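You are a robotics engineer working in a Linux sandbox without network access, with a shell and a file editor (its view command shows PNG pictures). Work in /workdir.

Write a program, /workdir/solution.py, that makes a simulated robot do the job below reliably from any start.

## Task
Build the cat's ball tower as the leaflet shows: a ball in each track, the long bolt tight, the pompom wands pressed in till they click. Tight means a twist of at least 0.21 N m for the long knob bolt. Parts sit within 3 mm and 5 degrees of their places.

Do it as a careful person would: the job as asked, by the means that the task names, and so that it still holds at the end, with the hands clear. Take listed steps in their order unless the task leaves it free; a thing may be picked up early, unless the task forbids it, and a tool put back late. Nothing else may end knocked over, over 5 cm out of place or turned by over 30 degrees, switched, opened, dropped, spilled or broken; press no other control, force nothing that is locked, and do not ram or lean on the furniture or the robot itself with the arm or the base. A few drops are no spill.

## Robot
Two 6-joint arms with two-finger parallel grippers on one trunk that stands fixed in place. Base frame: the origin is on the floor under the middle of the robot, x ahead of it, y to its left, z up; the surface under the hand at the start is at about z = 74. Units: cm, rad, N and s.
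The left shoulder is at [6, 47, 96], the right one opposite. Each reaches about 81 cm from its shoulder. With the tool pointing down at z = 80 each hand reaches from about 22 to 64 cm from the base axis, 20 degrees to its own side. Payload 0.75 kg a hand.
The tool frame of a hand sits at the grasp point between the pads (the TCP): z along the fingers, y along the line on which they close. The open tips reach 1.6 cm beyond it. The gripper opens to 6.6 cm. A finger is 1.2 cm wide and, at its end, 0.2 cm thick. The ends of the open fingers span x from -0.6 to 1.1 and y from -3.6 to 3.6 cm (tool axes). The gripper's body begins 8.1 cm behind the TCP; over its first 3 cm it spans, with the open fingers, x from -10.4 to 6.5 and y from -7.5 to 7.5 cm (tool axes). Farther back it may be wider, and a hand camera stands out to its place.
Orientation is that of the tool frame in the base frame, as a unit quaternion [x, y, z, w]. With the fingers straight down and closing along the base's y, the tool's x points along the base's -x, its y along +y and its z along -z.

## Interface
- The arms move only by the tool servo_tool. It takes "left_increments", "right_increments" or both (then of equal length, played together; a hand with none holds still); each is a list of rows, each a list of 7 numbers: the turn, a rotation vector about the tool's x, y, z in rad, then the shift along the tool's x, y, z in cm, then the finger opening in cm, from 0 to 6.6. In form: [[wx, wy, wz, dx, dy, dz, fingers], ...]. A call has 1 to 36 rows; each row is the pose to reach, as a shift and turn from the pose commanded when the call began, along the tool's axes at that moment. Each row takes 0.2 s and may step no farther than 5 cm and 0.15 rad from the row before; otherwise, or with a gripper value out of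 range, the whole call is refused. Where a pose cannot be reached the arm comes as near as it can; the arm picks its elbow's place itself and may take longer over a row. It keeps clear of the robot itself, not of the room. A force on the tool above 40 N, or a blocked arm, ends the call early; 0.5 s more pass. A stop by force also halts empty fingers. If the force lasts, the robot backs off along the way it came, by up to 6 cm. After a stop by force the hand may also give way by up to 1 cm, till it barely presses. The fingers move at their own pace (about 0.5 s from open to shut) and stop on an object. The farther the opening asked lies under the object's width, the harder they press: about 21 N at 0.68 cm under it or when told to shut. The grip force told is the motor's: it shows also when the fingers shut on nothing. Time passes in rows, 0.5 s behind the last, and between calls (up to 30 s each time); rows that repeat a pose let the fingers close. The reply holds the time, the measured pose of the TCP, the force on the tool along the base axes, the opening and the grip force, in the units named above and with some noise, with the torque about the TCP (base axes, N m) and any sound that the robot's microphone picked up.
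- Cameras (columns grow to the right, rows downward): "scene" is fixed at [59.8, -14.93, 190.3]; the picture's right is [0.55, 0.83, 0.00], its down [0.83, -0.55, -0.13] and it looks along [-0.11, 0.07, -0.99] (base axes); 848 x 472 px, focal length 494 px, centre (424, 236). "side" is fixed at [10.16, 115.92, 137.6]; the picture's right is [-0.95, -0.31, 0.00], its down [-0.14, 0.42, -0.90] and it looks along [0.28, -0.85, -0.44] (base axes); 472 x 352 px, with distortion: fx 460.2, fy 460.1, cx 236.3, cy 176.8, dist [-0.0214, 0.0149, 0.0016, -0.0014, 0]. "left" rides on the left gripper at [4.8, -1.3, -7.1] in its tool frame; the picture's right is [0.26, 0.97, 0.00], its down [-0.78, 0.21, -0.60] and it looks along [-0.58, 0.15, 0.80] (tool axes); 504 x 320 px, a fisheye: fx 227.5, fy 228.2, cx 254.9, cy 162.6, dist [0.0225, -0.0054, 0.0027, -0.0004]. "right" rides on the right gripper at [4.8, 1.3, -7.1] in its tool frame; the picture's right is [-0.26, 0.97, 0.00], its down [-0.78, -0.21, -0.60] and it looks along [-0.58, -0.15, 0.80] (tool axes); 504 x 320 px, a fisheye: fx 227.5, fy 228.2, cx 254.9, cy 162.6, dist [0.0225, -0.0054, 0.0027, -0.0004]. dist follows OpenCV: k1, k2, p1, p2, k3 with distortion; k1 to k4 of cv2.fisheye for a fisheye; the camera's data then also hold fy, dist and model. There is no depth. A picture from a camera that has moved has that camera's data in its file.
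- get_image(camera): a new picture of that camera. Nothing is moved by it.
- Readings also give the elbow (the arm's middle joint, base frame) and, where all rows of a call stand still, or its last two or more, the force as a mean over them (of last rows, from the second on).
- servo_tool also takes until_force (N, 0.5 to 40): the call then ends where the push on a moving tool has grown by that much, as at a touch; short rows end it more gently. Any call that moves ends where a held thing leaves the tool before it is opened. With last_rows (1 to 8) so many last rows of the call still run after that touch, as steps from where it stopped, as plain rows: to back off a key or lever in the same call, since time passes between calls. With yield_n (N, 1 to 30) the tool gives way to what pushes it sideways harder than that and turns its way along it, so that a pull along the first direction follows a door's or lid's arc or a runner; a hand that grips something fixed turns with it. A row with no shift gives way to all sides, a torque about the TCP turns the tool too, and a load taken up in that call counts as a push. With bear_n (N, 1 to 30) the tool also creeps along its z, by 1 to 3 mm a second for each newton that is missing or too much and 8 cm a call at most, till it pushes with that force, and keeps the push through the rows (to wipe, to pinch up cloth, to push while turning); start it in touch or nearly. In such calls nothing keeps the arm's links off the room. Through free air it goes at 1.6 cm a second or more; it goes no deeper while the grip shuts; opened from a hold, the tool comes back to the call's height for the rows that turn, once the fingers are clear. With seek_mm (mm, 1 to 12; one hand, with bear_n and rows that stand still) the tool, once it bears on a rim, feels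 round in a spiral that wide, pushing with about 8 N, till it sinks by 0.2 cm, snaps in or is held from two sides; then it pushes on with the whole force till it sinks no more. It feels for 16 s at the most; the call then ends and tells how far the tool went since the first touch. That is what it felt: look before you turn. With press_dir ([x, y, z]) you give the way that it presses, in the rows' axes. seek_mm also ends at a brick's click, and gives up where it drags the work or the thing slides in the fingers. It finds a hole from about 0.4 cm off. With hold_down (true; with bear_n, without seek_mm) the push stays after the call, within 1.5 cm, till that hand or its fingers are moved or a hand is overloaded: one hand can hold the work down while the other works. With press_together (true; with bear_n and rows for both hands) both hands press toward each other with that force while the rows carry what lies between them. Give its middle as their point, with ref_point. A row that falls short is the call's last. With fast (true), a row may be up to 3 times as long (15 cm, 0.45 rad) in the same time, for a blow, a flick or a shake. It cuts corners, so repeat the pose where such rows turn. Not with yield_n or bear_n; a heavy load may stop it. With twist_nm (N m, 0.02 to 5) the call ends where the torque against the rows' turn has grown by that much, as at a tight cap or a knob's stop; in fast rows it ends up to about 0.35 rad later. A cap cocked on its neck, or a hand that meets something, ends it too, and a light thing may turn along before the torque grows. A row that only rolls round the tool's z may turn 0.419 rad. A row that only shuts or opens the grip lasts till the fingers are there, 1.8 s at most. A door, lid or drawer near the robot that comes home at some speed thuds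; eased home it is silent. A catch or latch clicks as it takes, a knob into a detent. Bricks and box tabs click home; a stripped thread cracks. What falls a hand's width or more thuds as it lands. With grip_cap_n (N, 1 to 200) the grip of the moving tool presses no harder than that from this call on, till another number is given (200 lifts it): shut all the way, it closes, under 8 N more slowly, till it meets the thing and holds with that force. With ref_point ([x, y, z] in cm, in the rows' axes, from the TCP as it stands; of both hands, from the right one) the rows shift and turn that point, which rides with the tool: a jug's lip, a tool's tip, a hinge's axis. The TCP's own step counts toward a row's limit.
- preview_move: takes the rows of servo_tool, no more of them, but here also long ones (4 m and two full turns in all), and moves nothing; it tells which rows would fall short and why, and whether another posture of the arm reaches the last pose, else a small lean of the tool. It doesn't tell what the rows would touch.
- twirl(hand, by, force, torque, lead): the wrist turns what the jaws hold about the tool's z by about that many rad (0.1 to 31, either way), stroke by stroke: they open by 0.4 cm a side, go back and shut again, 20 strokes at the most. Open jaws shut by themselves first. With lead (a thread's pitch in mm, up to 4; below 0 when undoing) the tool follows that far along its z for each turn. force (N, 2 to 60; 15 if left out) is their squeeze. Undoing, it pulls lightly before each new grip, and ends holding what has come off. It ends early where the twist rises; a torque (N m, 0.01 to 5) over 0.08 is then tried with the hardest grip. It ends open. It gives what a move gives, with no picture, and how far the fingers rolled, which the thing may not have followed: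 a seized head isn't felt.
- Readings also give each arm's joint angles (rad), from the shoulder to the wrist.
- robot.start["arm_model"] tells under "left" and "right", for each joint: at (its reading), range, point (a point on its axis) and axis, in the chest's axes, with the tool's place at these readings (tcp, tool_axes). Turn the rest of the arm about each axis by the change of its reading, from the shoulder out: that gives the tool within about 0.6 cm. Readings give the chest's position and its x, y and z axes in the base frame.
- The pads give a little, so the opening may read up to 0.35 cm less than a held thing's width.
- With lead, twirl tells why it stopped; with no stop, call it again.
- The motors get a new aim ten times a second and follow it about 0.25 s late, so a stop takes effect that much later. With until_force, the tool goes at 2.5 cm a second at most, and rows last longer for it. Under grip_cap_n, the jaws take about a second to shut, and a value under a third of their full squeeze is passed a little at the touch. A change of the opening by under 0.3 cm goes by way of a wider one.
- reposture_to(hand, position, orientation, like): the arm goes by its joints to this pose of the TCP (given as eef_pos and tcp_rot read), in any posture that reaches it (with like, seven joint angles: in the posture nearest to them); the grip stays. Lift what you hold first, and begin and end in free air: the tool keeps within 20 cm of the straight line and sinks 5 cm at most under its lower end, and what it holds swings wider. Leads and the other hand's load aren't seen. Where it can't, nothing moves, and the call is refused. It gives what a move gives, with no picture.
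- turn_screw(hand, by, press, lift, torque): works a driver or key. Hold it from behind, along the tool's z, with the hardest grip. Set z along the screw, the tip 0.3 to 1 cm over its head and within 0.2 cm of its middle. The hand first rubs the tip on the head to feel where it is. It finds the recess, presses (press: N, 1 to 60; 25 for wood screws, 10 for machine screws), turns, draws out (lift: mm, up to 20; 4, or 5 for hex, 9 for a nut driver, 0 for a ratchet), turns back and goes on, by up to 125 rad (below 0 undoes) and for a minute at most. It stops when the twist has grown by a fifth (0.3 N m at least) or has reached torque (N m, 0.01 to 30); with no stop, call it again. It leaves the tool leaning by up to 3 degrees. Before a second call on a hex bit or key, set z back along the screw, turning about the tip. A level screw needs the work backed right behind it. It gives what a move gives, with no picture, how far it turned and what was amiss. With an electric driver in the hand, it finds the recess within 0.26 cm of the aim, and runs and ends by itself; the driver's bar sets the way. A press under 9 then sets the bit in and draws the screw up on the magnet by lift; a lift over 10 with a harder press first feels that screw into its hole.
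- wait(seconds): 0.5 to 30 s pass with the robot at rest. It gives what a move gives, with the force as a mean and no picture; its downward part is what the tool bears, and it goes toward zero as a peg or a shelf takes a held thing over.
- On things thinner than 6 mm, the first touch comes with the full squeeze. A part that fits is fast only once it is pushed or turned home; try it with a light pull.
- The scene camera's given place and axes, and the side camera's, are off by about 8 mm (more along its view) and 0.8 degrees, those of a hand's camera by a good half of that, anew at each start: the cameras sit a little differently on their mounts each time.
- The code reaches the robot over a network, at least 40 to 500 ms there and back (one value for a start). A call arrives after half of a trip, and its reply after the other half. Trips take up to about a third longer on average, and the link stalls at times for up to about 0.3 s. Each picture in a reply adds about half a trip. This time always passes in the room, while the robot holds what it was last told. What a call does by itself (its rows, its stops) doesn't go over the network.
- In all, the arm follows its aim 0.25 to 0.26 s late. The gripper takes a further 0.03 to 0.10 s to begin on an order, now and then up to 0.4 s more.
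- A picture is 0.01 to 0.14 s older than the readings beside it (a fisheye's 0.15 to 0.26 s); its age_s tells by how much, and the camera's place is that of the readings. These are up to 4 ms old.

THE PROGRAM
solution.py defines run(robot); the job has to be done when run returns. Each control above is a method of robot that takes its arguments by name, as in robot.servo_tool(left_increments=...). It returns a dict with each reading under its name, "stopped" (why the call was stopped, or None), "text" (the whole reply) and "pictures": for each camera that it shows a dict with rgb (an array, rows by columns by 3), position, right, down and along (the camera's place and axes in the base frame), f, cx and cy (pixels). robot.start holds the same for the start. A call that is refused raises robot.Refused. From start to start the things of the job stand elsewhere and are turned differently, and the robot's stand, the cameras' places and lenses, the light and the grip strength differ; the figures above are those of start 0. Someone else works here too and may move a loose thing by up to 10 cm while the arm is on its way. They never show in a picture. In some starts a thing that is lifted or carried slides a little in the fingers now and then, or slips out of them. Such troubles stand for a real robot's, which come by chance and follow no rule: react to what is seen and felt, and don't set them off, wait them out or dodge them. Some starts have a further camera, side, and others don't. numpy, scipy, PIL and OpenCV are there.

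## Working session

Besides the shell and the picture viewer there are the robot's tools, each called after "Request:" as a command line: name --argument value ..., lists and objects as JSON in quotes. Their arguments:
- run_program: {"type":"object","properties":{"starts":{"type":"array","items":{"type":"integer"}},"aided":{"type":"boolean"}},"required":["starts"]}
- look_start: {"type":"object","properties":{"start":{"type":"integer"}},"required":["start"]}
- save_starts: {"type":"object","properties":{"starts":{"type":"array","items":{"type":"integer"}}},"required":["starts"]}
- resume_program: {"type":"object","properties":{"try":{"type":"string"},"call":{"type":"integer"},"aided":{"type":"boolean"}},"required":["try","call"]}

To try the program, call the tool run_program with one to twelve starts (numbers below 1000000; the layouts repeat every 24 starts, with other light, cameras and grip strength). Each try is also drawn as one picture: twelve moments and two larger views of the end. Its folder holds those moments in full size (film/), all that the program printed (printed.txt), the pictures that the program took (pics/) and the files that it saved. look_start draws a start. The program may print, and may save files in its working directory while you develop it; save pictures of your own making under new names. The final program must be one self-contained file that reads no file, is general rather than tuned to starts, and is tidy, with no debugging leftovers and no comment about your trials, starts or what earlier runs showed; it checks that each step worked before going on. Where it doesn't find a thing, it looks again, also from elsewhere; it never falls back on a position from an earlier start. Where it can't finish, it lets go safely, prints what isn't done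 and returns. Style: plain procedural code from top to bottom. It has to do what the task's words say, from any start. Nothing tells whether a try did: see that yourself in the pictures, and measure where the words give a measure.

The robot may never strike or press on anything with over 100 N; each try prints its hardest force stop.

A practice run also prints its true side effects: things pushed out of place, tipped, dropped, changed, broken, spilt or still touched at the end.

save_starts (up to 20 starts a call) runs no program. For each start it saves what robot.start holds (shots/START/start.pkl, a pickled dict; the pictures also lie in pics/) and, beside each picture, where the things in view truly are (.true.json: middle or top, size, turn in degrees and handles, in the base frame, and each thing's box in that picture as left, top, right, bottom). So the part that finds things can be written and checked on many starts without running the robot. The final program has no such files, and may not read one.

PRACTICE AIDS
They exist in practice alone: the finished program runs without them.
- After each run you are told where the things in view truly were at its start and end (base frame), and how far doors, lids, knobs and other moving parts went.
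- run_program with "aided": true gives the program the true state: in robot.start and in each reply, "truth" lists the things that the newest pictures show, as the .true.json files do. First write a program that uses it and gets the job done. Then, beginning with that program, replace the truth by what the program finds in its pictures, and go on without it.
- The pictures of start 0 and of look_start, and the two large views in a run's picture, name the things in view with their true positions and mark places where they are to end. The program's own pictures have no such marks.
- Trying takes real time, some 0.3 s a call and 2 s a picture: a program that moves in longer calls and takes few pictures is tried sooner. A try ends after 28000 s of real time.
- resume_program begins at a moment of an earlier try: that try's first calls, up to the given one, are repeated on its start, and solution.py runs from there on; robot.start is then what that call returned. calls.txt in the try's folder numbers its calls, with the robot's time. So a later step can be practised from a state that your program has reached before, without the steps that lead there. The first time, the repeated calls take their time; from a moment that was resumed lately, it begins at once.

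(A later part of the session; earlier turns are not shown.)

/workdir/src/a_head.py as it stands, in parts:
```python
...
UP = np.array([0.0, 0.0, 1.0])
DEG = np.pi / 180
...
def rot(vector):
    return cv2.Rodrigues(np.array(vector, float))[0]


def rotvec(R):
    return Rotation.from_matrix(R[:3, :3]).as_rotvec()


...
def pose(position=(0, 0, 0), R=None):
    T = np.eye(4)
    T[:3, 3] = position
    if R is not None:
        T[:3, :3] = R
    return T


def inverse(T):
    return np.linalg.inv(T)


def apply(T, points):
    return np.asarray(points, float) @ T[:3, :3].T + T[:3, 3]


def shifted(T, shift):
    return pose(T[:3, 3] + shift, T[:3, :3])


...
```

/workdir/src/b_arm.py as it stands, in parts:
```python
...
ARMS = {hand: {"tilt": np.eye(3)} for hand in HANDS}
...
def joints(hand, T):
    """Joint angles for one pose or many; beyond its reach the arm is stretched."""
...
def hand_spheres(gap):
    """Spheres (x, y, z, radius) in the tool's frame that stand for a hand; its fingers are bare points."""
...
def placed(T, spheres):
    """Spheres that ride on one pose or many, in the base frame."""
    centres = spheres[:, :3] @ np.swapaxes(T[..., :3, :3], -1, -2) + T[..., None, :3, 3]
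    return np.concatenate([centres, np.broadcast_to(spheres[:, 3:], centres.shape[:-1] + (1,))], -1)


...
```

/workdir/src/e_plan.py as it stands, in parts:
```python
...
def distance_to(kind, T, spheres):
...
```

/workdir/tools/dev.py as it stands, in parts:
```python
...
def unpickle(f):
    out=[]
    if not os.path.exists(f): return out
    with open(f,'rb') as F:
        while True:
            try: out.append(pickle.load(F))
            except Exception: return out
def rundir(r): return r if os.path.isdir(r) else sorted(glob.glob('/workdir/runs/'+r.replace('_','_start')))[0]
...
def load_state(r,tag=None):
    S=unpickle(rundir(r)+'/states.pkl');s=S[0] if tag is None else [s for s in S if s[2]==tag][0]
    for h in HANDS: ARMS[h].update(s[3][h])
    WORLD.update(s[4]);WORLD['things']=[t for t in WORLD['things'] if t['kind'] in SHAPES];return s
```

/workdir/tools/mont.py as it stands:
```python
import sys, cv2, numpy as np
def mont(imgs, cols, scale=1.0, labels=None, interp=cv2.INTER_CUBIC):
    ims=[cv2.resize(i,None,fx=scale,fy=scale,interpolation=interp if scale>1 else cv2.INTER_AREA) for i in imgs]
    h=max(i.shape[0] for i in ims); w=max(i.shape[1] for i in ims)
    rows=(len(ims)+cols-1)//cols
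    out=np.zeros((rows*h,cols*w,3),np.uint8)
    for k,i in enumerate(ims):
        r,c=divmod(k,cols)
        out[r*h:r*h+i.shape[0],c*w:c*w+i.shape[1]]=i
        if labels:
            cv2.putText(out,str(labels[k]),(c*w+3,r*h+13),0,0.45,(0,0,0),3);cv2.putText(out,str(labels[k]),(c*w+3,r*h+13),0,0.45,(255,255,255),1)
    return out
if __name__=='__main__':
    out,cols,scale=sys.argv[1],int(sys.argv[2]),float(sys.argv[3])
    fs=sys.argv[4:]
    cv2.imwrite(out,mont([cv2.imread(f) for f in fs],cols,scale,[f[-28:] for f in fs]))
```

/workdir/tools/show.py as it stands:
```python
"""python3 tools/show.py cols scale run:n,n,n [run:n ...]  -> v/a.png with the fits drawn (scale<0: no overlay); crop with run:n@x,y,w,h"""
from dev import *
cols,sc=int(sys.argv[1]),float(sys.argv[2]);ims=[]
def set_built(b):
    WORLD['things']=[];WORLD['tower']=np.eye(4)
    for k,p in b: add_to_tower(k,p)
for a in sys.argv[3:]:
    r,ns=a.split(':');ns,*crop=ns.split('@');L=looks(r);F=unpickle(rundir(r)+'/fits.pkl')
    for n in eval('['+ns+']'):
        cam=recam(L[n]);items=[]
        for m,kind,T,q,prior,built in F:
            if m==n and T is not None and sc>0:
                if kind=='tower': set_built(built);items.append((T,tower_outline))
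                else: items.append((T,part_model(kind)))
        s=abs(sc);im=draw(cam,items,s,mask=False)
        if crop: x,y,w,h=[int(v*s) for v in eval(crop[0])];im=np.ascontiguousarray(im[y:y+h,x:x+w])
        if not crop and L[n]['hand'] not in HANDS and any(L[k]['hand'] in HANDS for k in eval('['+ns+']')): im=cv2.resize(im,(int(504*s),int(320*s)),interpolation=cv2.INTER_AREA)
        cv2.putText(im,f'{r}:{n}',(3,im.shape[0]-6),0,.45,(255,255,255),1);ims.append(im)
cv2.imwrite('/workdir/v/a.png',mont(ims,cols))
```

View /workdir/v/b.png

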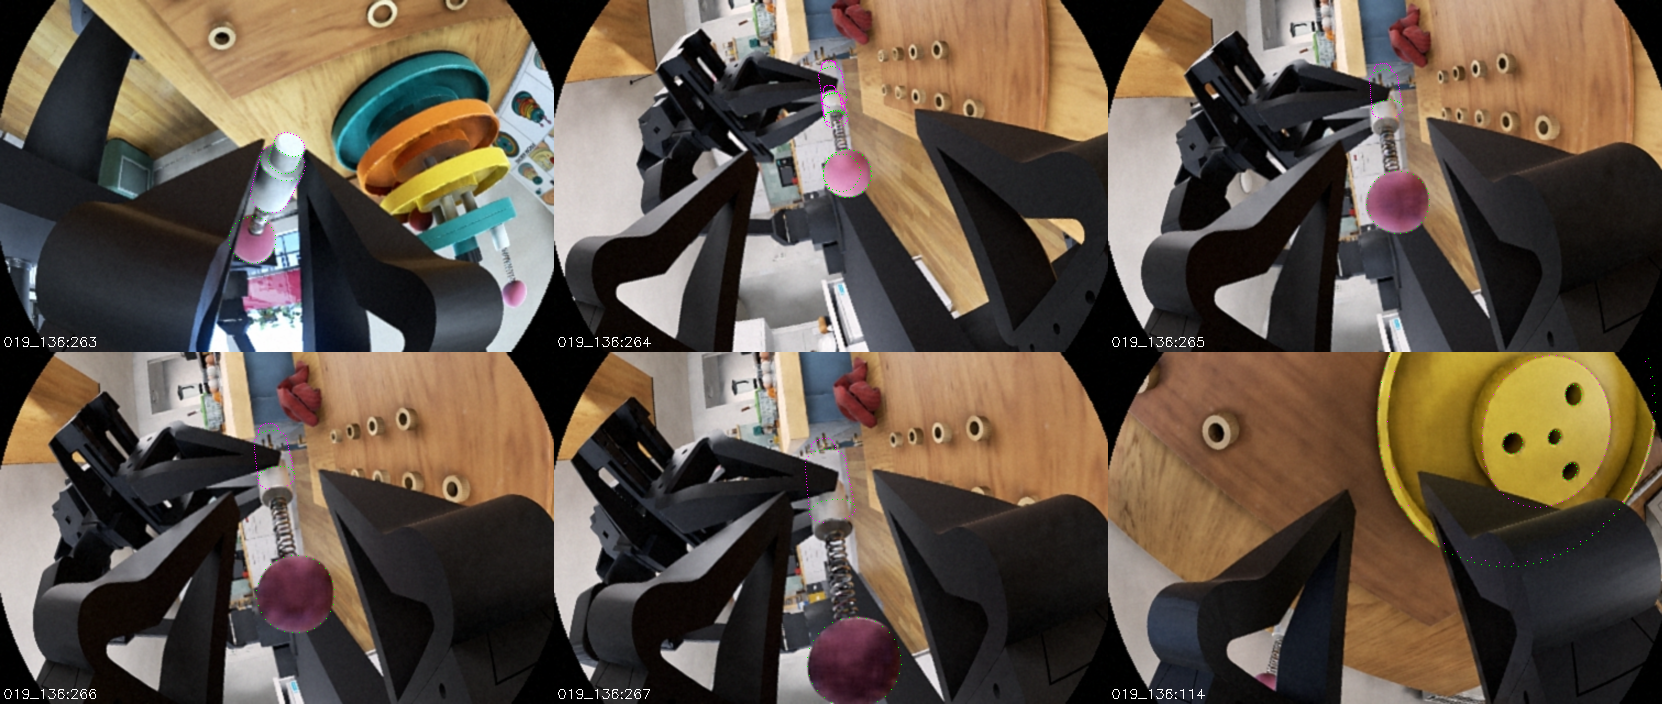

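View /workdir/v/a.png

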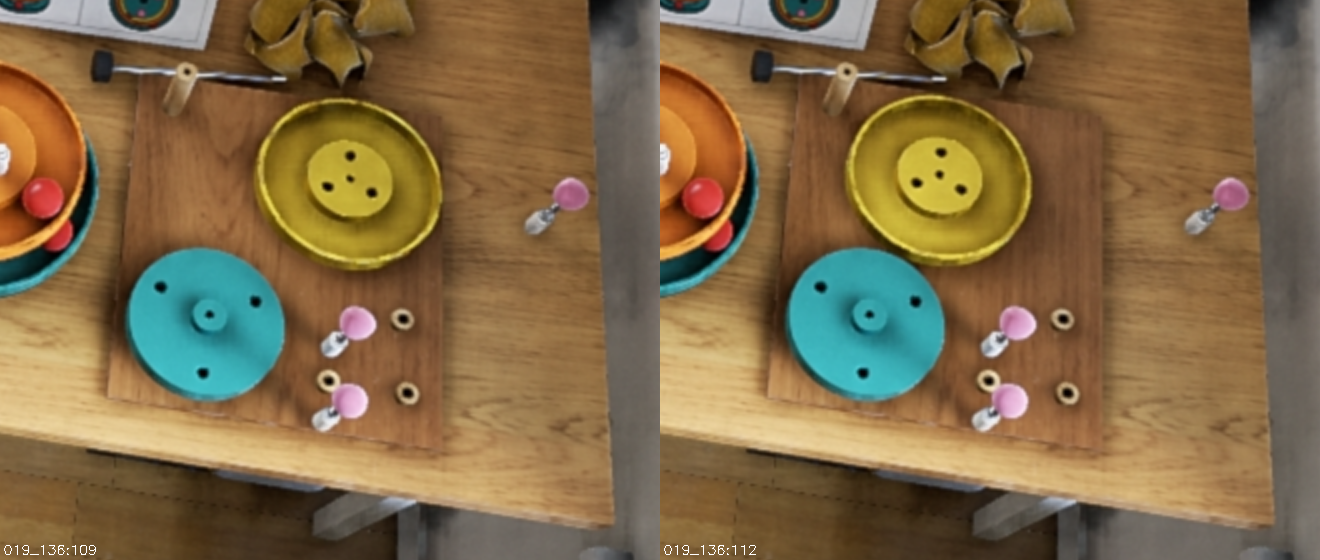

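```bash
cd /workdir && python3 tools/show.py 3 -1.0 019_136:113,115,116,117,118 ; cat > tools/t.py <<'E'
from dev import *
r='019_136';s=load_state(r,9)
F=[f for f in unpickle(rundir(r)+'/fits.pkl') if f[0]==112 and f[1]=='wand']
W=[shifted(f[2],[-0.93,.44,0]) for f in F];print([w[:3,3] for w in W])
for c,name,k,cmd,rp in unpickle(rundir(r)+'/moves.pkl'):
    if 373<c<388 and 'right_increments' in k:
        T=pose(rp['right_eef_pos'],ARMS['right']['tilt']@Rotation.from_quat(rp['right_tcp_rot']).as_matrix())
        sp=placed(T,hand_spheres(rp['right_finger_gap']))
        print(c,T[:3,3],T[:3,0],[round(float(distance_to('wand',w,sp)),1) for w in W],[apply(inverse(T)@w,6.15*UP) for w in W if w[1,3]>-65],rp['right_contact_force'])
E
python3 tools/t.py; cat src/h_fit.py
```

```text
[array([ 60.18, -68.98,  76.53]), array([ 37.99, -49.13,  76.66]), array([ 45.06, -49.81,  76.64])]
374 [ 59.58 -53.01  85.73] [-0.93  0.38 -0.01] [10.0, 16.4, 11.1] [array([21.45, -4.69,  2.64]), array([14.69, -2.6 ,  2.76])] [-15.8, 2.5, -0.7]
376 [ 58.26 -52.23  80.61] [-0.9   0.43  0.  ] [9.8, 13.0, 6.6] [array([19.61, -5.93, -2.21]), array([12.98, -3.47, -2.18])] [3.3, -0.8, 4.0]
378 [ 58.13 -52.05  77.12] [-0.9   0.44  0.  ] [8.8, 12.2, 5.2] [array([19.38, -6.28, -5.56]), array([12.77, -3.75, -5.59])] [1.3, -0.6, 4.1]
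380 [ 58.18 -51.99  77.  ] [-0.9   0.43  0.01] [8.7, 12.2, 5.2] [array([19.45, -6.18, -5.68]), array([12.83, -3.71, -5.71])] [-10.8, -0.9, 2.5]
381 [ 58.32 -51.98  77.13] [-0.9   0.44  0.  ] [8.8, 12.4, 5.4] [array([19.53, -6.39, -5.55]), array([12.92, -3.87, -5.58])] [-14.6, 1.1, 1.7]
382 [ 58.32 -52.05  77.1 ] [-0.9   0.44  0.01] [8.7, 12.4, 5.4] [array([19.57, -6.34, -5.53]), array([12.96, -3.82, -5.58])] [-5.9, -0.3, 2.5]
383 [ 58.33 -52.01  77.1 ] [-0.9   0.44  0.01] [8.7, 12.4, 5.4] [array([19.57, -6.37, -5.54]), array([12.96, -3.85, -5.58])] [-7.3, 0.7, 2.0]
384 [ 58.3  -51.98  81.95] [-0.9   0.44  0.01] [10.8, 13.6, 7.6] [array([19.5 , -6.35, -0.52]), array([12.89, -3.83, -0.62])] [1.4, 0.0, -6.6]
386 [ 53.14 -23.01  96.46] [-0.89  0.46 -0.02] [43.5, 29.6, 28.1] [array([  1.56, -30.24,  13.54]), array([ -4.97, -27.54,  13.68])] [-1.4, -1.6, -7.2]
# ---------------------------------------------------------------- guiding a part by sight
# Poses named X, goal or place are in the tower's frame, whose origin is the middle of the base's top.
# Each arm keeps the tower's pose as it follows from that arm's own readings.

def part_now(hand):
    return inverse(ARMS[hand]["tower"]) @ ARMS[hand]["tool"] @ ARMS[hand]["load"]["grip"]


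def tool_for(hand, X):
    return ARMS[hand]["tower"] @ X @ inverse(ARMS[hand]["load"]["grip"])


def sight(robot, hand):
    """Measures with a hand's own camera where its part is."""
    arm, load = ARMS[hand], ARMS[hand]["load"]
    cam, inward = look(robot, hand), inverse(arm["tower"])
    foot = apply(inward @ arm["tool"], foot_of(hand))
    if foot[2] < top_disc()["place"][2, 3] - 0.15:
        cover_part(cam, "sunk end", arm["tool"] @ pose(foot_of(hand), load["grip"][:3, :3]))
    if not out_of_sight(foot + 0.5 * UP, apply(inward, [cam["T"][:3, 3]]))[0]:
        see_load(cam, hand)
    see_tower(hand, cam, [(load["kind"], arm["tool"] @ load["grip"], 2)])
    note_part(hand)  # dev


def viewpoints(hand, marks, busy):
    """Poses from which a free hand sees these points while the other works at the poses busy, and their costs."""
    arm, worker, count = ARMS[hand], ARMS[other(hand)], 8000
    heading, rise, distance, roll = DICE.uniform([0, 22 * DEG, 20, 0], [2 * np.pi, 52 * DEG, 38, 2 * np.pi], (count, 4)).T
    eyes = marks[0] + distance[:, None] * (level(heading) * np.cos(rise)[:, None] + UP * np.sin(rise)[:, None])
    along = unit(unit(marks - eyes[:, None]).mean(1) + DICE.normal(0, 0.14, (count, 3)))
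    right = unit(np.cross(along, UP))
    right = right * np.cos(roll)[:, None] + np.cross(along, right) * np.sin(roll)[:, None]
    views = np.tile(np.eye(4), (count, 1, 1))
    views[:, :3] = np.stack([right, np.cross(along, right), along, eyes], 2)
    tools = views @ inverse(arm["mount"])
    in_sight = sample(arm["eye"]["free"], project(arm["eye"], (marks - tools[:, None, :3, 3]) @ tools[:, :3, :3]))
    cost = 0.2 * distance + ((rise - 36 * DEG) / (12 * DEG)) ** 2 + 10 * (2 - in_sight.mean(1) - in_sight[:, 0])
    keep = np.argsort(cost + strain(hand, tools))[:900]
    tools, eyes, cost = tools[keep], eyes[keep], cost[keep]

    body = np.concatenate([placed(busy, hand_spheres(worker["gap"])[3::4]), placed(busy, PALM), link_spheres(other(hand), busy)], 1)
    load = placed(busy @ worker["load"]["grip"], part_spheres(worker["load"]["kind"]))
    own = np.concatenate([placed(tools, hand_spheres(6.6)[::4]), placed(tools, PALM), link_spheres(hand, tools)], 1)
    apart = np.minimum(between(own, np.vstack([*body, *load])), room_for(hand, tools, 6.6) + 1)
    lines = eyes[:, None] + (marks[0] - eyes[:, None]) * np.linspace(0, 0.8, 12)[:, None]
    hidden = between(np.concatenate([lines, 0 * lines[..., :1]], 2), body[-1])
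    cost += effort(hand, tools, 6.6) + np.where(apart > 3, 0.5 * np.maximum(6 - apart, 0) ** 2, np.inf)
    if not np.isfinite(cost.min()):
        raise Trouble("the free hand finds no place to watch from")
    return tools, cost + np.maximum(3.5 - hidden, 0) ** 2


def watch(robot, hand, margin, viewpoint=None):
    """A picture of this hand's part by the other hand, in the tower's frame; taken from a new viewpoint if one is given."""
    arm, load, watcher = ARMS[hand], ARMS[hand]["load"], ARMS[other(hand)]
    if viewpoint is not None:
        watcher.update(opening=6.6, tower=WORLD["tower"])
        travel(robot, other(hand), viewpoint)
        note("view", apply(inverse(WORLD["tower"]), (viewpoint @ watcher["mount"])[:3, 3]))  # dev
    # Blur makes a bright disc look larger, and so nearer, unless its edges are sought in linear light.
    cam = dict(look(robot, other(hand)), gamma=2.2 if load["kind"] in DISCS else 1.0)
    part, free = watcher["tower"] @ part_now(hand), cam["free"].copy()
    cover_fingers(cam, part @ inverse(load["grip"]), arm["gap"])
    cover_spheres(cam, placed(part @ inverse(load["grip"]), PALM), 0.3)
    see_tower(other(hand), cam, [(load["kind"], part, margin)], viewpoint is None)
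    return dict(cam, T=inverse(watcher["tower"]) @ cam["T"], free=free if load["kind"] == "bolt" else cam["free"])


def watch_disc(robot, hand, span=0.5):
    """Measures with the other hand's camera where this hand's disc is."""
    arm, load = ARMS[hand], ARMS[hand]["load"]
    cam = watch(robot, hand, int(3 + 6 * span))
    X, quality = see_part(cam, load["kind"], part_now(hand), span, 5 * DEG)
    X, quality = best_of((X, quality), fit_disc(cam, X, load["kind"], 1.5))
    if quality < 0.4:
        raise Trouble(f"the {load['kind']} is not to be seen over the tower")
    R = arm["tower"][:3, :3] @ X[:3, :3]
    part = pose(apply(arm["tool"], PINCH) - R @ apply(inverse(load["grip"]), PINCH), R)
    load["grip"], arm["tower"] = inverse(arm["tool"]) @ part, part @ inverse(X)
    note_part(hand)  # dev


def watch_bolt(robot, hand, span=0.4):
    """Measures where the bolt is: its own hand sees how the fingers stand to the tower, the other sees it from the side."""
    arm, load = ARMS[hand], ARMS[hand]["load"]
    rim = apply(inverse(arm["tool"]) @ arm["tower"] @ top_disc()["place"], circle(0 * UP, SHAPES["roof"][0][0], 36, "", 0)[0])
    if sample(arm["eye"]["free"], project(arm["eye"], rim)).mean() > 0.2:
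        sight(robot, hand)
    cam = watch(robot, hand, int(3 + 6 * span))
    hole = apply(top_disc()["place"], SHAPES["roof"][1][2] * UP)
    cover_spheres(cam, [(*apply(inverse(arm["tower"]) @ arm["tool"], PINCH), 1.0), (*hole, 0.5)], 0)
    T, quality = see_rod(dict(cam, T=arm["tower"] @ cam["T"]), "bolt", arm["tool"], load["grip"], span)
    in_view = sample(cam["free"], project(cam, apply(inverse(arm["tower"]) @ T, BOLT_AXIS))).mean()
    note("  in view", in_view)  # dev
    if quality * min(2 * in_view, 1) < 0.35:
        raise Trouble("the bolt is not to be seen over the tower")
    grip = inverse(arm["tool"]) @ T
    if apply(part_now(hand), SHAPES["bolt"][0][1] * UP)[2] < hole[2] + 1.0:
        # So near the hole the tip cannot be told from it, and the bolt counts as not having slid.
        grip = grip @ pose(UP * (apply(inverse(grip), PINCH) - apply(inverse(load["grip"]), PINCH)))
    load["grip"] = grip
    note("  grip", apply(inverse(load["grip"]), PINCH), load["grip"][:3, 2])  # dev
    note_part(hand)  # dev


def see_knob(hand, cam, place, highest):
    """The middle of the knob of the bolt in the tower, up to this height over its place; None where there is no knob."""
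    def paleness(shifts):
        side = 1.5 * level(bearing((cam["T"] - T)[:3, 3]) + np.linspace(-0.8, 0.8, 7)) + T[:3, 3]
        return np.maximum(sample(cam["rgb"], project(cam, side + shifts[:, None])).max(2).mean(1) - 55, 0) / 120

    arm, model = ARMS[hand], part_model("knob")
    see_tower(hand, cam, [("knob", arm["tower"] @ raised(place, height), 4) for height in (0, 1)])
    T = arm["tower"] @ place
    shifts = grid(1.2, 0.2, np.arange(-0.4, highest, 0.2))
    shifts = shifts[length(shifts[:, :2]) < 0.35 + 0.06 * shifts[:, 2]]
    scores = match(cam, T, model, shifts, 0.3) - paleness(shifts) - 0.15 * (shifts[:, 2] > 2.5)
    shifts = shifts[scores.argmax()] + grid(0.3, 0.06, np.linspace(-0.3, 0.3, 9))
    scores = agreement(cam, T, model, shifts) + match(cam, T, model, shifts, 0.15) - paleness(shifts)
    scores -= length(shifts[:, :2]) / (3 + np.abs(shifts[:, 2]))
    keep_fit(cam, "knob", shifted(T, shifts[scores.argmax()]), scores.max(), T)  # dev
    return T[:3, 3] + shifts[scores.argmax()] if scores.max() > 0.7 else None


def clicked():
    """Whether the present part has been heard to snap in, and not to pop out again."""
    sounds = " ".join(SOUNDS)
    return max(sounds.rfind("snap"), sounds.rfind("click")) > sounds.rfind("pop")


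def seated(hand, cam, kind, goal, still=False):
    """Whether a hand's picture shows a part that has been let go in its place."""
    arm = ARMS[hand]
    see_tower(hand, cam, [(kind, arm["tower"] @ goal, 6)], still)
    cam = dict(cam, T=inverse(arm["tower"]) @ cam["T"])
    for thing in things("built", kind):
        if length((thing["place"] - cam["T"])[:3, 3]) < length((goal - cam["T"])[:3, 3]):
            cover_part(cam, kind, thing["place"])
    X, quality = best_of(*(see_part(cam, kind, raised(goal, height), 0.2) for height in (0, PIN)))
    offset, tilt, way = (X - goal)[:3, 3], np.arccos(min(X[2, 2], 1)) / DEG, unit((goal - cam["T"])[:3, 3])
    offset -= (0.65 if kind in DISCS else 1) * (offset @ way) * way
    note("seat", kind, (X - goal)[:3, 3], length(offset), tilt, quality)  # dev
    return quality > 0.45 and length(offset) < 0.3 and tilt < (2.5 if kind in DISCS else 6)


def ball_in_track(robot, place):
    """Whether the scene camera shows a red patch of a ball's size anywhere along the top track."""
    survey(robot)
    patch = np.vstack([0 * UP, level(np.arange(8) * np.pi / 4)])
    centres = np.vstack([circle(place[2, 3] * UP, place[0, 3] + out, 120, "", 0)[0] for out in (-0.5, 0, 0.5)])
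    red = sample(cue(WORLD["view"], "red"), project(WORLD["view"], apply(WORLD["tower"], centres[:, None] + patch)))
    note("ball score", np.percentile(red, 30, axis=1).max())  # dev
    return np.percentile(red, 30, axis=1).max() > 1.5


def in_place(robot, kind, place):
    """Takes a fresh look at whether a part is in its place."""
    if kind == "wand":
        return clicked()
    if kind in ("ball", "bolt"):
        return (ball_in_track if kind == "ball" else sink_bolt)(robot, place)
    point = apply(WORLD["tower"], place[:3, 3])
    hand = nearest_hand(point)
    short = (13 if kind in DISCS else 3) * level(bearing(point - ARMS[hand]["shoulder"]))
    cam = look_down(robot, hand, point - short, 9, 25)
    return cam is not None and seated(hand, cam, kind, place)


# ---------------------------------------------------------------- fitting parts

def hover(robot, hand, goal, height):
    ARMS[hand]["tower"], WORLD["brought"] = WORLD["tower"], True
    travel(robot, hand, tool_for(hand, raised(goal, height)))


def height_over(hand, goal):
    return part_now(hand)[2, 3] - goal[2, 3]


def foot_of(hand):
    """The middle of the part's lower end, in the tool's frame."""
    load = ARMS[hand]["load"]
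    return apply(load["grip"], SHAPES[load["kind"]][0][1] * UP)


def steer(robot, hand, X, within):
    adjust(robot, hand, tool_for(hand, X), foot_of(hand), within)


def lower(robot, hand, X, stride=0.12):
    """Inches the part down to this pose, slowly while it is off its line, and no more than a light push where it is stopped."""
    tool, foot = tool_for(hand, X), foot_of(hand)
    way, trace = 0.5 - miss_at(hand, tool, foot)[2], []
    for _ in range(22):
        miss = miss_at(hand, tool, foot)
        trace.append("%.1f/%.1f" % (10 * length(miss[:2]), -10 * miss[2]))  # dev
        if miss[2] > -0.04 or way < 0 or resting(hand):
            break
        miss[2] = -stride * np.clip(2 - length(miss[:2]) / (0.8 * stride), 0.2, 1)
        way += miss[2]
        inch(robot, hand, miss, foot)
    note("lower", *trace)  # dev


def bear_down(robot, hand, way, force):
    """Goes straight down by the way that is left, and pushes there with this force."""
    tool = ARMS[hand]["tool"]
    path = joints(hand, np.array([raised(tool, -max(way, 0) * share) for share in (0.35, 0.7, 1, 1, 1)]))
    return follow(robot, hand, path, -force * np.linspace(0.2, 1, 5)[:, None] * UP, free=False, until_force=40)


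def thread_pins(robot, hand, goal, measure):
    """Lowers a part from just above its place until pins and holes have met."""
    def offset():
        return miss_at(hand, tool_for(hand, shifted(goal, error)), foot_of(hand))

    arm, kind, error = ARMS[hand], ARMS[hand]["load"]["kind"], np.zeros(3)
    for attempt in range(8):
        for again in range(3):
            if again or attempt:
                glide(robot, hand, tool_for(hand, shifted(goal, (PIN + 1.8) * UP + error)), 1.5)
            steer(robot, hand, shifted(goal, (PIN + 0.55) * UP + error), 0.3)
            measure(robot, hand)
            shoulder_sinking = arm["play"][1] > 0
            if length(offset() * [1, 1, 0, 12, 12, 6]) < 0.55 and shoulder_sinking:
                break
        aside = error + level(attempt * 2.4) * 0.2 * (attempt > 1)
        lower(robot, hand, shifted(goal, aside + (PIN - 0.5) * UP))
        if kind == "wand" and clicked():
            return
        measure(robot, hand)
        over = height_over(hand, goal) - PIN
        upright = part_now(hand)[2, 2] > np.cos((5 if kind in DISCS else 14) * DEG)
        if over < -0.22 and length(offset()[:2]) < 0.8 and upright:
            note("threaded", kind, attempt)  # dev
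            return
        # The part stands on top of its place, so what it seems to be off in height is an error along the line of sight.
        seer = arm if measure is sight else ARMS[other(hand)]
        way = apply(goal, SHAPES[kind][0][1] * UP) - (inverse(seer["tower"]) @ seer["tool"] @ seer["mount"])[:3, 3]
        over -= 2 * length(part_now(hand)[:2, 2]) * (kind in DISCS)
        error = 0.75 * np.clip(over * way / min(way[2], -2), -0.5, 0.5) * [1, 1, 0]
        note("  error", error)  # dev
        glide(robot, hand, raised(arm["tool"], 1.8), 1.0)
        measure(robot, hand)
    raise Trouble(f"the {kind} does not go into its place")


def fit_post(robot, kind, place):
    hand, goal = fetch(robot, kind, place)
    hover(robot, hand, goal, 5.5)
    sight(robot, hand)
    thread_pins(robot, hand, goal, sight)
    bear_down(robot, hand, height_over(hand, goal), 6)
    relax(robot, hand)
    let_go(robot, hand)
    return seated(hand, look(robot, hand), kind, goal)


def fit_wand(robot, kind, place):
    """Sets a wand into its hole and presses it in till it clicks."""
    hand, goal = fetch(robot, kind, place)
    hover(robot, hand, goal, 5.5)
    sight(robot, hand)
    thread_pins(robot, hand, goal, sight)
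    for force in (4, 8, 12, 16):
        if not clicked():
            bear_down(robot, hand, height_over(hand, goal), force)
            note_part(hand, "pushed")  # dev
    relax(robot, hand, 0.3)
    if not clicked():
        raise Trouble("the wand does not click in")
    let_go(robot, hand)
    return clicked()


def fit_ball(robot, kind, place):
    hand, goal = fetch(robot, kind, place)
    hover(robot, hand, goal, 5.0)
    sight(robot, hand)
    steer(robot, hand, raised(goal, 1.8), 0.3)
    sight(robot, hand)
    steer(robot, hand, raised(goal, 0.2), 0.2)
    let_go(robot, hand)
    return ball_in_track(robot, place)


def fit_disc_on_posts(robot, kind, place):
    hand, goal = fetch(robot, kind, place)
    hover(robot, hand, goal, 9.0)
    radius = SHAPES[kind][0][0]
    marks = np.vstack([0 * UP, circle(0 * UP, radius, 12, "", 0)[0], circle(-5 * UP, radius + 1.5, 12, "", 0)[0]])
    busy = np.array([tool_for(hand, raised(goal, height)) for height in (9, 6, 3, 0)])
    tools, costs = viewpoints(other(hand), apply(WORLD["tower"] @ goal, marks), busy)
    watch(robot, hand, 12, tools[costs.argmin()])
    glide(robot, hand, tool_for(hand, raised(goal, 4.0)))
    watch_disc(robot, hand, 2.5)
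    steer(robot, hand, raised(goal, 3.0), 0.5)
    thread_pins(robot, hand, goal, watch_disc)
    bear_down(robot, hand, height_over(hand, goal), 8 if kind == "roof" else 1)
    if kind == "roof":
        # The pins have play, and the knob will drag the roof the other way.
        turn_about(robot, hand, ARMS[hand]["tower"][:3, 3], 2 * DEG)
    relax(robot, hand)
    let_go(robot, hand)
    return seated(other(hand), look(robot, other(hand)), kind, goal, True)


def fit_bolt(robot, kind, place):
    """Feeds the bolt through the roof as far as the fingers can follow, and lets it slide on down."""
    hand, goal = fetch(robot, kind, place)
    mouth = raised(goal, SHAFT - PIN)
    tip, along = apply(mouth, SHAPES[kind][0][1] * UP), (mouth @ inverse(ARMS[hand]["load"]["grip"]))[:3, 2]
    steeper = unit(level(bearing(along)) - 0.9 * UP)
    hover(robot, hand, pose(tip - 7 * steeper, swing(along, steeper)) @ pose(-tip) @ mouth, PIN)
    sight(robot, hand)
    steer(robot, hand, shifted(mouth, (PIN + 1.2) * UP - 3 * along), 0.5)
    marks = np.vstack([np.outer([0, -1, 1, 2, 3, 18, 19, 20, 21], UP), circle(-2.2 * UP, 7, 10, "", 0)[0]])
    busy = np.array([ARMS[hand]["tool"]] + [tool_for(hand, raised(mouth, height)) for height in (5, -2, 1.5)])
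    marks = np.vstack([apply(goal, marks), apply(part_now(hand), BOLT_AXIS)])
    tools, costs = viewpoints(other(hand), apply(WORLD["tower"], marks), busy)
    ways = unit((tools @ ARMS[other(hand)]["mount"] - WORLD["tower"])[:, :2, 3])
    watch(robot, hand, 12, tools[(costs + 2 / (0.01 + (ways @ busy[0, :2, 1]) ** 2)).argmin()])
    watch_bolt(robot, hand, 1.6)
    glide(robot, hand, tool_for(hand, raised(mouth, PIN + 2.0)), 1.5)
    watch_bolt(robot, hand, 0.64)
    thread_pins(robot, hand, mouth, watch_bolt)
    lowest = BOLT_RELEASE - apply(inverse(ARMS[hand]["load"]["grip"]), PINCH)[2]
    X = part_now(hand)
    lower(robot, hand, raised(X, lowest - height_over(hand, goal)), 0.25)
    if height_over(hand, goal) > SHAFT - 1.3:
        raise Trouble("the bolt does not go through the roof")
    relax(robot, hand)
    WORLD["things"].append({"kind": "mast", "state": "fixed", "T": WORLD["tower"] @ place})
    ARMS[hand]["load"] = None
    for opening in (1.0, 1.1, 1.1, 5.5):
        fingers(robot, hand, opening)
    glide(robot, hand, drawn_back(ARMS[hand]["tool"], 6), 1.8)
    return sink_bolt(robot, place)


def sink_bolt(robot, place):
    """Whether the bolt is down in the tower. Where its tip has caught on a disc, the knob is lifted, centred and let go."""
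    hand = nearest_hand(WORLD["tower"][:3, 3])
    arm, misses = ARMS[hand], 0
    for attempt in range(10):
        cam = look_down(robot, hand, apply(WORLD["tower"], place[:3, 3]), 14 + 3 * misses, 45)
        knob = cam and see_knob(hand, cam, place, SHAFT - 1)
        seat = apply(arm["tower"], place[:3, 3])
        down = knob is not None and knob[2] - seat[2] < 2.5
        if knob is None or down or misses > 1:
            WORLD["things"] = [thing for thing in WORLD["things"] if thing["kind"] != "mast"]
            return down
        note("stuck", knob - seat)  # dev
        start, angle = plan_strokes(hand, knob, things("fixed", "mast"))
        grasp = pinching(0 * UP, rot_z(-angle * (attempt % 2)) @ start[:3, :3])
        travel(robot, hand, drawn_back(pose(knob) @ grasp, 7))
        close_in(robot, hand, "knob", pose(knob), grasp, (0,))
        fingers(robot, hand, 0, grip_cap_n=10)
        misses += arm["gap"] < 2.5
        aside = (seat - knob) * [1, 1, 0] + 0.3 * level(attempt * 2.4) * (attempt > 1)
        glide(robot, hand, shifted(arm["tool"], aside + UP), 1.0, free=False)
        fingers(robot, hand, 6.6, grip_cap_n=200)
        glide(robot, hand, drawn_back(arm["tool"], 6), 1.8)
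    raise Trouble("the bolt does not go through the discs")


def plan_strokes(hand, knob, skip):
    """The tool's pose on the knob at the start of a stroke, with as little lean as the reach allows, and the stroke's angle."""
    toward, best = bearing(knob - ARMS[hand]["shoulder"]), (np.inf, None, 0)
    for lean in range(0, 46, 5):
        for half in (45, 35, 25):
            tools = np.array([pinching(knob, aim(toward + turn * DEG, lean * DEG)) for turn in np.linspace(half, -half, 7)])
            cost = effort(hand, tools, 4.5, backs=(3,), skip=next(iter(skip), None)).max() + lean / 6 + 90 / half
            best = min(best, (cost, tools[0], 2 * half * DEG), key=lambda choice: choice[0])
    if not np.isfinite(best[0]):
        raise Trouble("no hand can turn the bolt's knob")
    note("strokes", best[0], np.arccos(-best[1][2, 2]) / DEG, best[2] / DEG)  # dev
    return best[1:]


def grip_knob(robot, hand, place, R):
    """Shuts the fingers on the bolt's knob, lightly enough to slip before the thread suffers. Gives the knob's middle."""
    arm = ARMS[hand]
    for _ in range(3):
        knob = see_knob(hand, look(robot, hand), place, 2.5)
        if knob is None:
            raise Trouble("the bolt's knob is not to be seen")
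        tool = pinching(knob + 0.2 * UP, R)
        near = length(miss_at(hand, tool, PINCH)[:3]) < 0.6
        adjust(robot, hand, tool, within=0.17)
        if near:
            break
    fingers(robot, hand, 0, grip_cap_n=30)
    if not 2.6 < arm["gap"] < 3.5:
        raise Trouble("the fingers missed the bolt's knob")
    return knob


def turn_about(robot, hand, centre, angle):
    """Turns the tool about the upright through a point, pressing so that the tower does not turn along."""
    tools = [pose(centre, rot_z(turn)) @ pose(-centre) @ ARMS[hand]["tool"] for turn in np.linspace(0, angle, 24)]
    path = paced(hand, joints(hand, np.array(tools)), 3.5)
    follow(robot, hand, path, np.tile(-4.5 * UP, (len(path), 1)), free=False)


def read_twist(robot, hand):
    """The twist at the end of a stroke, beyond what the wrist's friction showed there while the bolt ran free."""
    arm, idle, readings = ARMS[hand], WORLD["idle twists"], []
    for again in range(3):
        if again:
            send(robot, hand, [arm["command"]])
        readings.append(arm["torque"] @ arm["tool"][:3, 2] / arm["tool"][2, 2])
        twist = np.mean(readings) - np.median(idle or readings)
        if twist < 0.12 or len(idle) < 3:
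            idle += readings
            return np.clip(twist, 0, 0.12)
    note("readings", np.array(readings) - np.median(idle))  # dev
    return twist


def tighten_bolt(robot, place):
    """Screws the knob down in strokes that all end in one posture, shorter ones as the twist rises."""
    hand = nearest_hand(WORLD["tower"][:3, 3])
    arm = ARMS[hand]
    start, longest = plan_strokes(hand, apply(WORLD["tower"] @ place, 0.6 * UP), things("built", "bolt"))
    arm.update(opening=4.8, tower=WORLD["tower"])
    travel(robot, hand, drawn_back(start, 4))
    R, angle, twist, tight = start[:3, :3], longest, 0.0, False
    for _ in range(int(7 * 2 * np.pi / longest)):
        knob = grip_knob(robot, hand, place, R)
        turn_about(robot, hand, knob, -angle)
        before, twist = twist, read_twist(robot, hand)
        note("stroke", _, angle / DEG, "h", knob[2] - (arm["tower"] @ place)[2, 3], "tower", arm["tower"][:2, 3], bearing(arm["tower"][:3, 0]) / DEG, "idle", np.array(WORLD["idle twists"][-1:]), twist, arm["force"], [t["yaw"] for t in DEV.get("truth") or [] if t["name"] in ("long knob bolt", "tower roof", "ball tower base")])  # dev
        relax(robot, hand)
        fingers(robot, hand, 4.8, grip_cap_n=200)
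        tight = twist > TIGHT + 0.1 or min(before, twist) > TIGHT + 0.01
        if tight:
            break
        angle = np.clip((TIGHT + 0.13 - twist) / TWIST_RISE, 22 * DEG, longest)
        R = rot_z(angle - longest) @ start[:3, :3]
        glide(robot, hand, pinching(knob + 0.2 * UP, R), 4.4)
    glide(robot, hand, drawn_back(arm["tool"], 5), 1.8)
    if not tight:
        raise Trouble("the bolt does not get tight")
```

View /workdir/v/a.png

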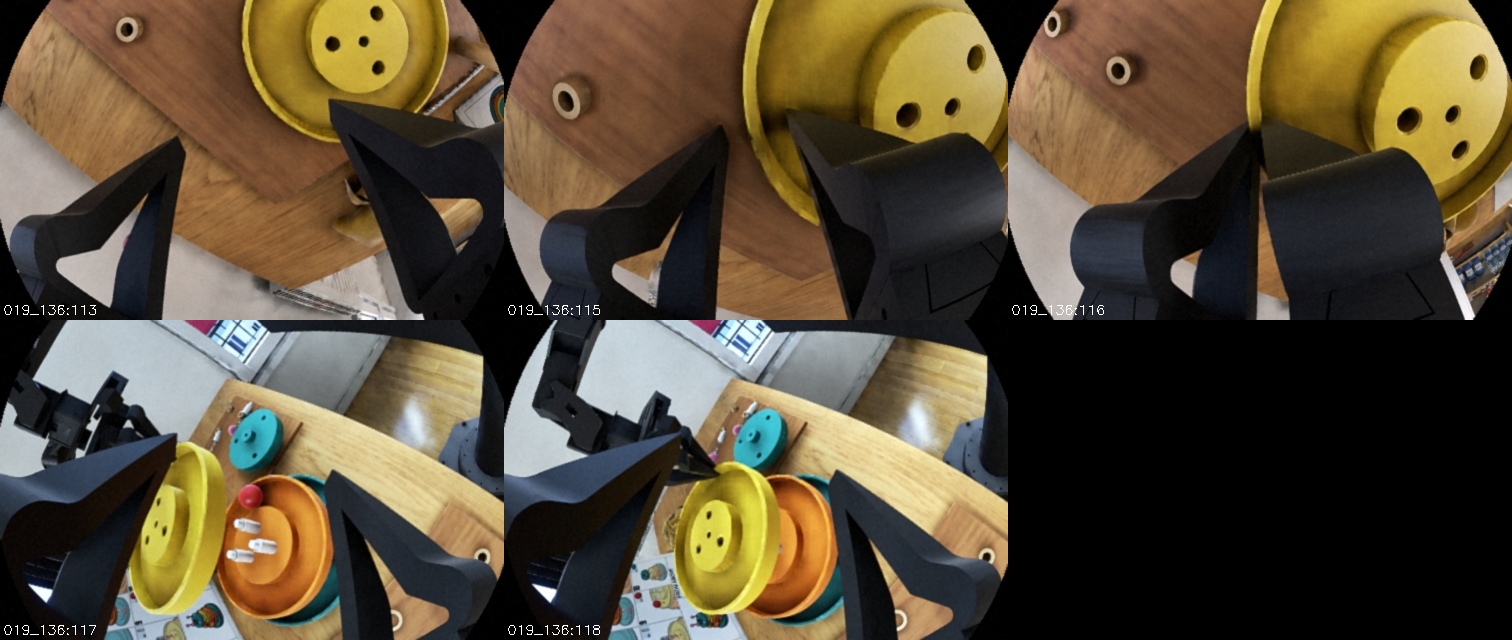

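```bash
cd /workdir && cat > tools/t.py <<'E'
from dev import *
r='019_136';s=load_state(r,9)
F=[f for f in unpickle(rundir(r)+'/fits.pkl') if f[0]==112 and f[1]=='wand']
W=[f[2] for f in F];print([w[:3,3] for w in W]);tilt=ARMS['right']['tilt'];print(rotvec(tilt)/DEG)
for c,name,k,cmd,rp in unpickle(rundir(r)+'/moves.pkl'):
    if c in (365,374):
        C=cmd['right'];print(c,len(k['right_increments']),rp['time_s'],rp['right_eef_pos'])
        for row in k['right_increments']:
            row=np.array(row);T=pose(C[:3,3]+tilt.T@C[:3,:3]@row[3:6],C[:3,:3]@rot(row[:3]))
            sp=placed(T,hand_spheres(6.6))
            print('  ',T[:3,3],T[:3,2],[round(float(distance_to('wand',w,sp)),1) for w in W],joints('right',T))
E
python3 tools/t.py; grep -n "route" runs/019_start136/log.txt | head
```

```text
[array([ 61.11, -69.42,  76.53]), array([ 38.92, -49.57,  76.66]), array([ 45.99, -50.25,  76.64])]
[1.06 1.29 0.  ]
365 24 641.2 [57.1, -59.46, 85.51]
   [  3.79 -22.64 105.57] [ 0.01 -0.   -1.  ] [71.6, 44.6, 50.0] [ 1.69 -0.36  1.95 -0.03  1.57  0.04]
   [  6.02 -20.93 105.34] [ 0.01 -0.   -1.  ] [70.8, 43.8, 49.0] [ 1.59 -0.31  1.92 -0.03  1.55  0.05]
   [  9.24 -19.11 104.95] [ 0.01  0.   -1.  ] [69.4, 42.6, 47.5] [ 1.48 -0.25  1.87 -0.03  1.53  0.07]
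   [ 12.87 -17.71 104.43] [ 0.  0. -1.] [67.7, 41.1, 45.7] [ 1.36 -0.18  1.83 -0.03  1.51  0.08]
   [ 16.87 -16.81 103.79] [ 0.  0. -1.] [65.6, 39.3, 43.5] [ 1.24 -0.12  1.78 -0.03  1.48  0.1 ]
   [ 21.05 -16.5  103.05] [ 0.    0.01 -1.  ] [63.1, 37.2, 41.0] [ 1.13 -0.06  1.74 -0.03  1.46  0.11]
   [ 25.23 -16.76 102.23] [ 0.    0.01 -1.  ] [60.4, 35.0, 38.3] [ 1.02  0.    1.7  -0.03  1.44  0.13]
   [ 29.32 -17.57 101.35] [ 0.    0.01 -1.  ] [57.4, 32.7, 35.4] [ 0.91  0.06  1.66 -0.02  1.42  0.14]
   [ 33.25 -18.87 100.41] [ 0.    0.01 -1.  ] [54.2, 30.3, 32.5] [ 0.81  0.11  1.62 -0.02  1.4   0.15]
   [ 37.   -20.63  99.42] [ 0.    0.01 -1.  ] [50.9, 27.9, 29.4] [ 0.72  0.17  1.58 -0.02  1.38  0.17]
   [ 40.51 -22.8   98.39] [ 0.01  0.01 -1.  ] [47.4, 25.5, 26.3] [ 0.62  0.22  1.54 -0.02  1.36  0.18]
   [ 43.74 -25.34  97.31] [ 0.01  0.01 -1.  ] [43.6, 23.2, 23.2] [ 0.53  0.27  1.51 -0.02  1.34  0.19]
   [ 46.67 -28.22  96.21] [ 0.01  0.01 -1.  ] [39.7, 21.0, 20.1] [ 0.44  0.32  1.47 -0.02  1.33  0.2 ]
   [ 49.28 -31.36  95.07] [ 0.01  0.01 -1.  ] [35.7, 19.0, 17.1] [ 0.35  0.36  1.44 -0.02  1.31  0.21]
   [ 51.55 -34.75  93.9 ] [ 0.01  0.01 -1.  ] [31.6, 17.3, 14.2] [ 0.27  0.41  1.41 -0.02  1.29  0.22]
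   [ 53.47 -38.35  92.71] [ 0.02  0.01 -1.  ] [27.4, 16.0, 11.7] [ 0.19  0.45  1.38 -0.02  1.28  0.24]
   [ 55.03 -42.1   91.49] [ 0.02  0.01 -1.  ] [23.3, 15.3, 9.7] [ 0.11  0.5   1.34 -0.02  1.26  0.25]
   [ 56.22 -45.98  90.25] [ 0.02  0.01 -1.  ] [19.2, 15.2, 8.7] [ 0.03  0.54  1.31 -0.01  1.24  0.26]
   [ 57.04 -49.94  89.  ] [ 0.02  0.   -1.  ] [15.1, 15.6, 9.0] [-0.05  0.58  1.28 -0.01  1.23  0.27]
   [ 57.5  -53.96  87.72] [ 0.02  0.   -1.  ] [11.2, 15.3, 10.4] [-0.13  0.63  1.25 -0.01  1.21  0.28]
   [ 57.61 -57.39  86.62] [ 0.03 -0.   -1.  ] [8.2, 15.5, 11.0] [-0.19  0.66  1.23 -0.01  1.2   0.28]
   [ 57.55 -59.41  85.97] [ 0.03 -0.   -1.  ] [6.6, 15.8, 11.1] [-0.23  0.68  1.21 -0.01  1.19  0.29]
   [ 57.52 -60.01  85.78] [ 0.03 -0.   -1.  ] [6.2, 15.9, 11.2] [-0.24  0.69  1.21 -0.01  1.19  0.29]
   [ 57.52 -60.01  85.78] [ 0.03 -0.   -1.  ] [6.2, 15.9, 11.2] [-0.24  0.69  1.21 -0.01  1.19  0.29]
374 23 662.5 [59.58, -53.01, 85.73]
   [  4.1  -22.72 105.9 ] [ 0.03  0.   -1.  ] [71.5, 44.5, 49.9] [ 1.69 -0.37  1.95 -0.05  1.58  0.05]
   [  6.33 -20.84 105.71] [ 0.02  0.   -1.  ] [70.8, 43.9, 49.0] [ 1.59 -0.31  1.91 -0.04  1.56  0.06]
   [  9.59 -18.8  105.34] [ 0.02  0.   -1.  ] [69.6, 42.8, 47.6] [ 1.47 -0.24  1.85 -0.04  1.54  0.07]
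   [ 13.32 -17.2  104.8 ] [ 0.02  0.   -1.  ] [68.0, 41.4, 45.9] [ 1.36 -0.17  1.8  -0.04  1.52  0.09]
   [ 17.4  -16.14 104.12] [ 0.01  0.   -1.  ] [65.9, 39.7, 43.8] [ 1.24 -0.1   1.75 -0.04  1.5   0.11]
   [ 21.58 -15.68 103.34] [ 0.01  0.   -1.  ] [63.6, 37.8, 41.4] [ 1.13 -0.03  1.69 -0.04  1.47  0.12]
   [ 25.77 -15.8  102.46] [ 0.01  0.   -1.  ] [61.0, 35.7, 38.9] [ 1.03  0.04  1.65 -0.04  1.45  0.13]
   [ 29.88 -16.46 101.51] [ 0.01  0.   -1.  ] [58.1, 33.6, 36.2] [ 0.92  0.1   1.6  -0.03  1.44  0.15]
   [ 33.86 -17.62 100.49] [ 0.01  0.01 -1.  ] [55.0, 31.4, 33.4] [ 0.83  0.16  1.56 -0.03  1.42  0.16]
   [ 37.66 -19.23  99.41] [ 0.01  0.01 -1.  ] [51.8, 29.1, 30.5] [ 0.73  0.21  1.51 -0.03  1.4   0.17]
   [ 41.25 -21.26  98.28] [ 0.01  0.01 -1.  ] [48.4, 26.9, 27.5] [ 0.64  0.27  1.47 -0.03  1.38  0.18]
   [ 44.57 -23.65  97.1 ] [ 0.01  0.01 -1.  ] [44.8, 24.7, 24.6] [ 0.56  0.32  1.43 -0.03  1.36  0.2 ]
   [ 47.61 -26.39  95.88] [ 0.01  0.01 -1.  ] [41.0, 22.7, 21.6] [ 0.47  0.37  1.39 -0.03  1.35  0.21]
   [ 50.35 -29.41  94.63] [ 0.01  0.01 -1.  ] [37.1, 20.8, 18.7] [ 0.39  0.43  1.36 -0.03  1.33  0.22]
   [ 52.75 -32.68  93.34] [ 0.01  0.01 -1.  ] [33.0, 19.2, 16.0] [ 0.31  0.48  1.32 -0.02  1.32  0.23]
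   [ 54.83 -36.17  92.02] [ 0.02  0.01 -1.  ] [28.9, 17.9, 13.6] [ 0.23  0.52  1.28 -0.02  1.3   0.24]
   [ 56.55 -39.83  90.68] [ 0.02  0.   -1.  ] [24.8, 17.1, 11.6] [ 0.15  0.57  1.25 -0.02  1.29  0.25]
   [ 57.92 -43.62  89.31] [ 0.02  0.   -1.  ] [20.6, 16.8, 10.4] [ 0.07  0.62  1.21 -0.02  1.27  0.26]
   [ 58.93 -47.52  87.92] [ 0.02  0.   -1.  ] [16.4, 16.3, 10.2] [-0.    0.67  1.18 -0.02  1.26  0.27]
   [ 59.51 -50.89  86.72] [ 0.02 -0.   -1.  ] [12.8, 15.8, 10.9] [-0.07  0.7   1.15 -0.02  1.24  0.28]
   [ 59.73 -52.89  86.  ] [ 0.02 -0.   -1.  ] [10.8, 15.7, 10.7] [-0.1   0.73  1.13 -0.02  1.24  0.28]
   [ 59.78 -53.49  85.79] [ 0.02 -0.   -1.  ] [10.1, 15.7, 10.6] [-0.11  0.73  1.13 -0.02  1.24  0.28]
   [ 59.78 -53.49  85.79] [ 0.02 -0.   -1.  ] [10.1, 15.7, 10.6] [-0.11  0.73  1.13 -0.02  1.24  0.28]
655:[468 818s] route left 119 0.23
726:[518 902s] route right 119 0.38
809:[570 999s] route right 106 0.02
1104:[827 1498s] route right 119 0.18
1153:[861 1552s] route right 119 0.22
1222:[908 1635s] route right 119 0.12
1247:[925 1667s] route left 119 4.93
1248:[925 1667s] route left 119 0.85
1252:[928 1682s] route right 119 0.64
1259:[938 1715s] route left 119 0.24
```

```bash
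cd /workdir && grep -E "look (11[6-9]|12[0-9]) " runs/019_start136/log.txt | grep scene; python3 tools/show.py 2 -2 019_136:112,$(grep -E "look (11[6-9]|12[0-9]) scene" runs/019_start136/log.txt | head -1 | awk '{print $4}')@480,120,330,280; sed -i 's/if c in (365,374)/if c in (386,)/' tools/t.py; python3 tools/t.py | cut -c1-70
```

```text
[410 716s] look 122 scene
[array([ 61.11, -69.42,  76.53]), array([ 38.92, -49.57,  76.66]), arr
[1.06 1.29 0.  ]
386 14 678.5 [53.14, -23.01, 96.46]
   [ 59.17 -51.4   84.77] [ 0.03 -0.02 -1.  ] [11.9, 14.4, 9.2] [-0.07
   [ 59.44 -49.15  85.83] [ 0.03 -0.02 -1.  ] [14.3, 15.3, 9.6] [-0.03
   [ 59.6  -46.26  87.15] [ 0.04 -0.02 -1.  ] [17.4, 16.0, 9.9] [ 0.03
   [ 59.56 -43.37  88.48] [ 0.04 -0.01 -1.  ] [20.6, 16.8, 10.9] [ 0.0
   [ 59.32 -40.49  89.81] [ 0.04 -0.01 -1.  ] [23.7, 17.8, 12.4] [ 0.1
   [ 58.9  -37.64  91.13] [ 0.04 -0.01 -1.  ] [26.9, 19.1, 14.2] [ 0.1
   [ 58.27 -34.83  92.46] [ 0.05 -0.01 -1.  ] [30.0, 20.5, 16.3] [ 0.2
   [ 57.47 -32.07  93.79] [ 0.05 -0.   -1.  ] [33.1, 22.1, 18.5] [ 0.3
   [ 56.47 -29.38  95.11] [ 0.05 -0.   -1.  ] [36.2, 23.8, 20.8] [ 0.3
   [ 55.3  -26.76  96.43] [ 0.06  0.   -1.  ] [39.3, 25.6, 23.1] [ 0.4
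   [ 54.17 -24.61  97.56] [ 0.06  0.01 -1.  ] [41.9, 27.1, 25.1] [ 0.4
   [ 53.44 -23.37  98.22] [ 0.06  0.01 -1.  ] [43.4, 28.1, 26.2] [ 0.4
   [ 53.22 -23.01  98.42] [ 0.06  0.01 -1.  ] [43.8, 28.4, 26.6] [ 0.4
   [ 53.22 -23.01  98.42] [ 0.06  0.01 -1.  ] [43.8, 28.4, 26.6] [ 0.4
```

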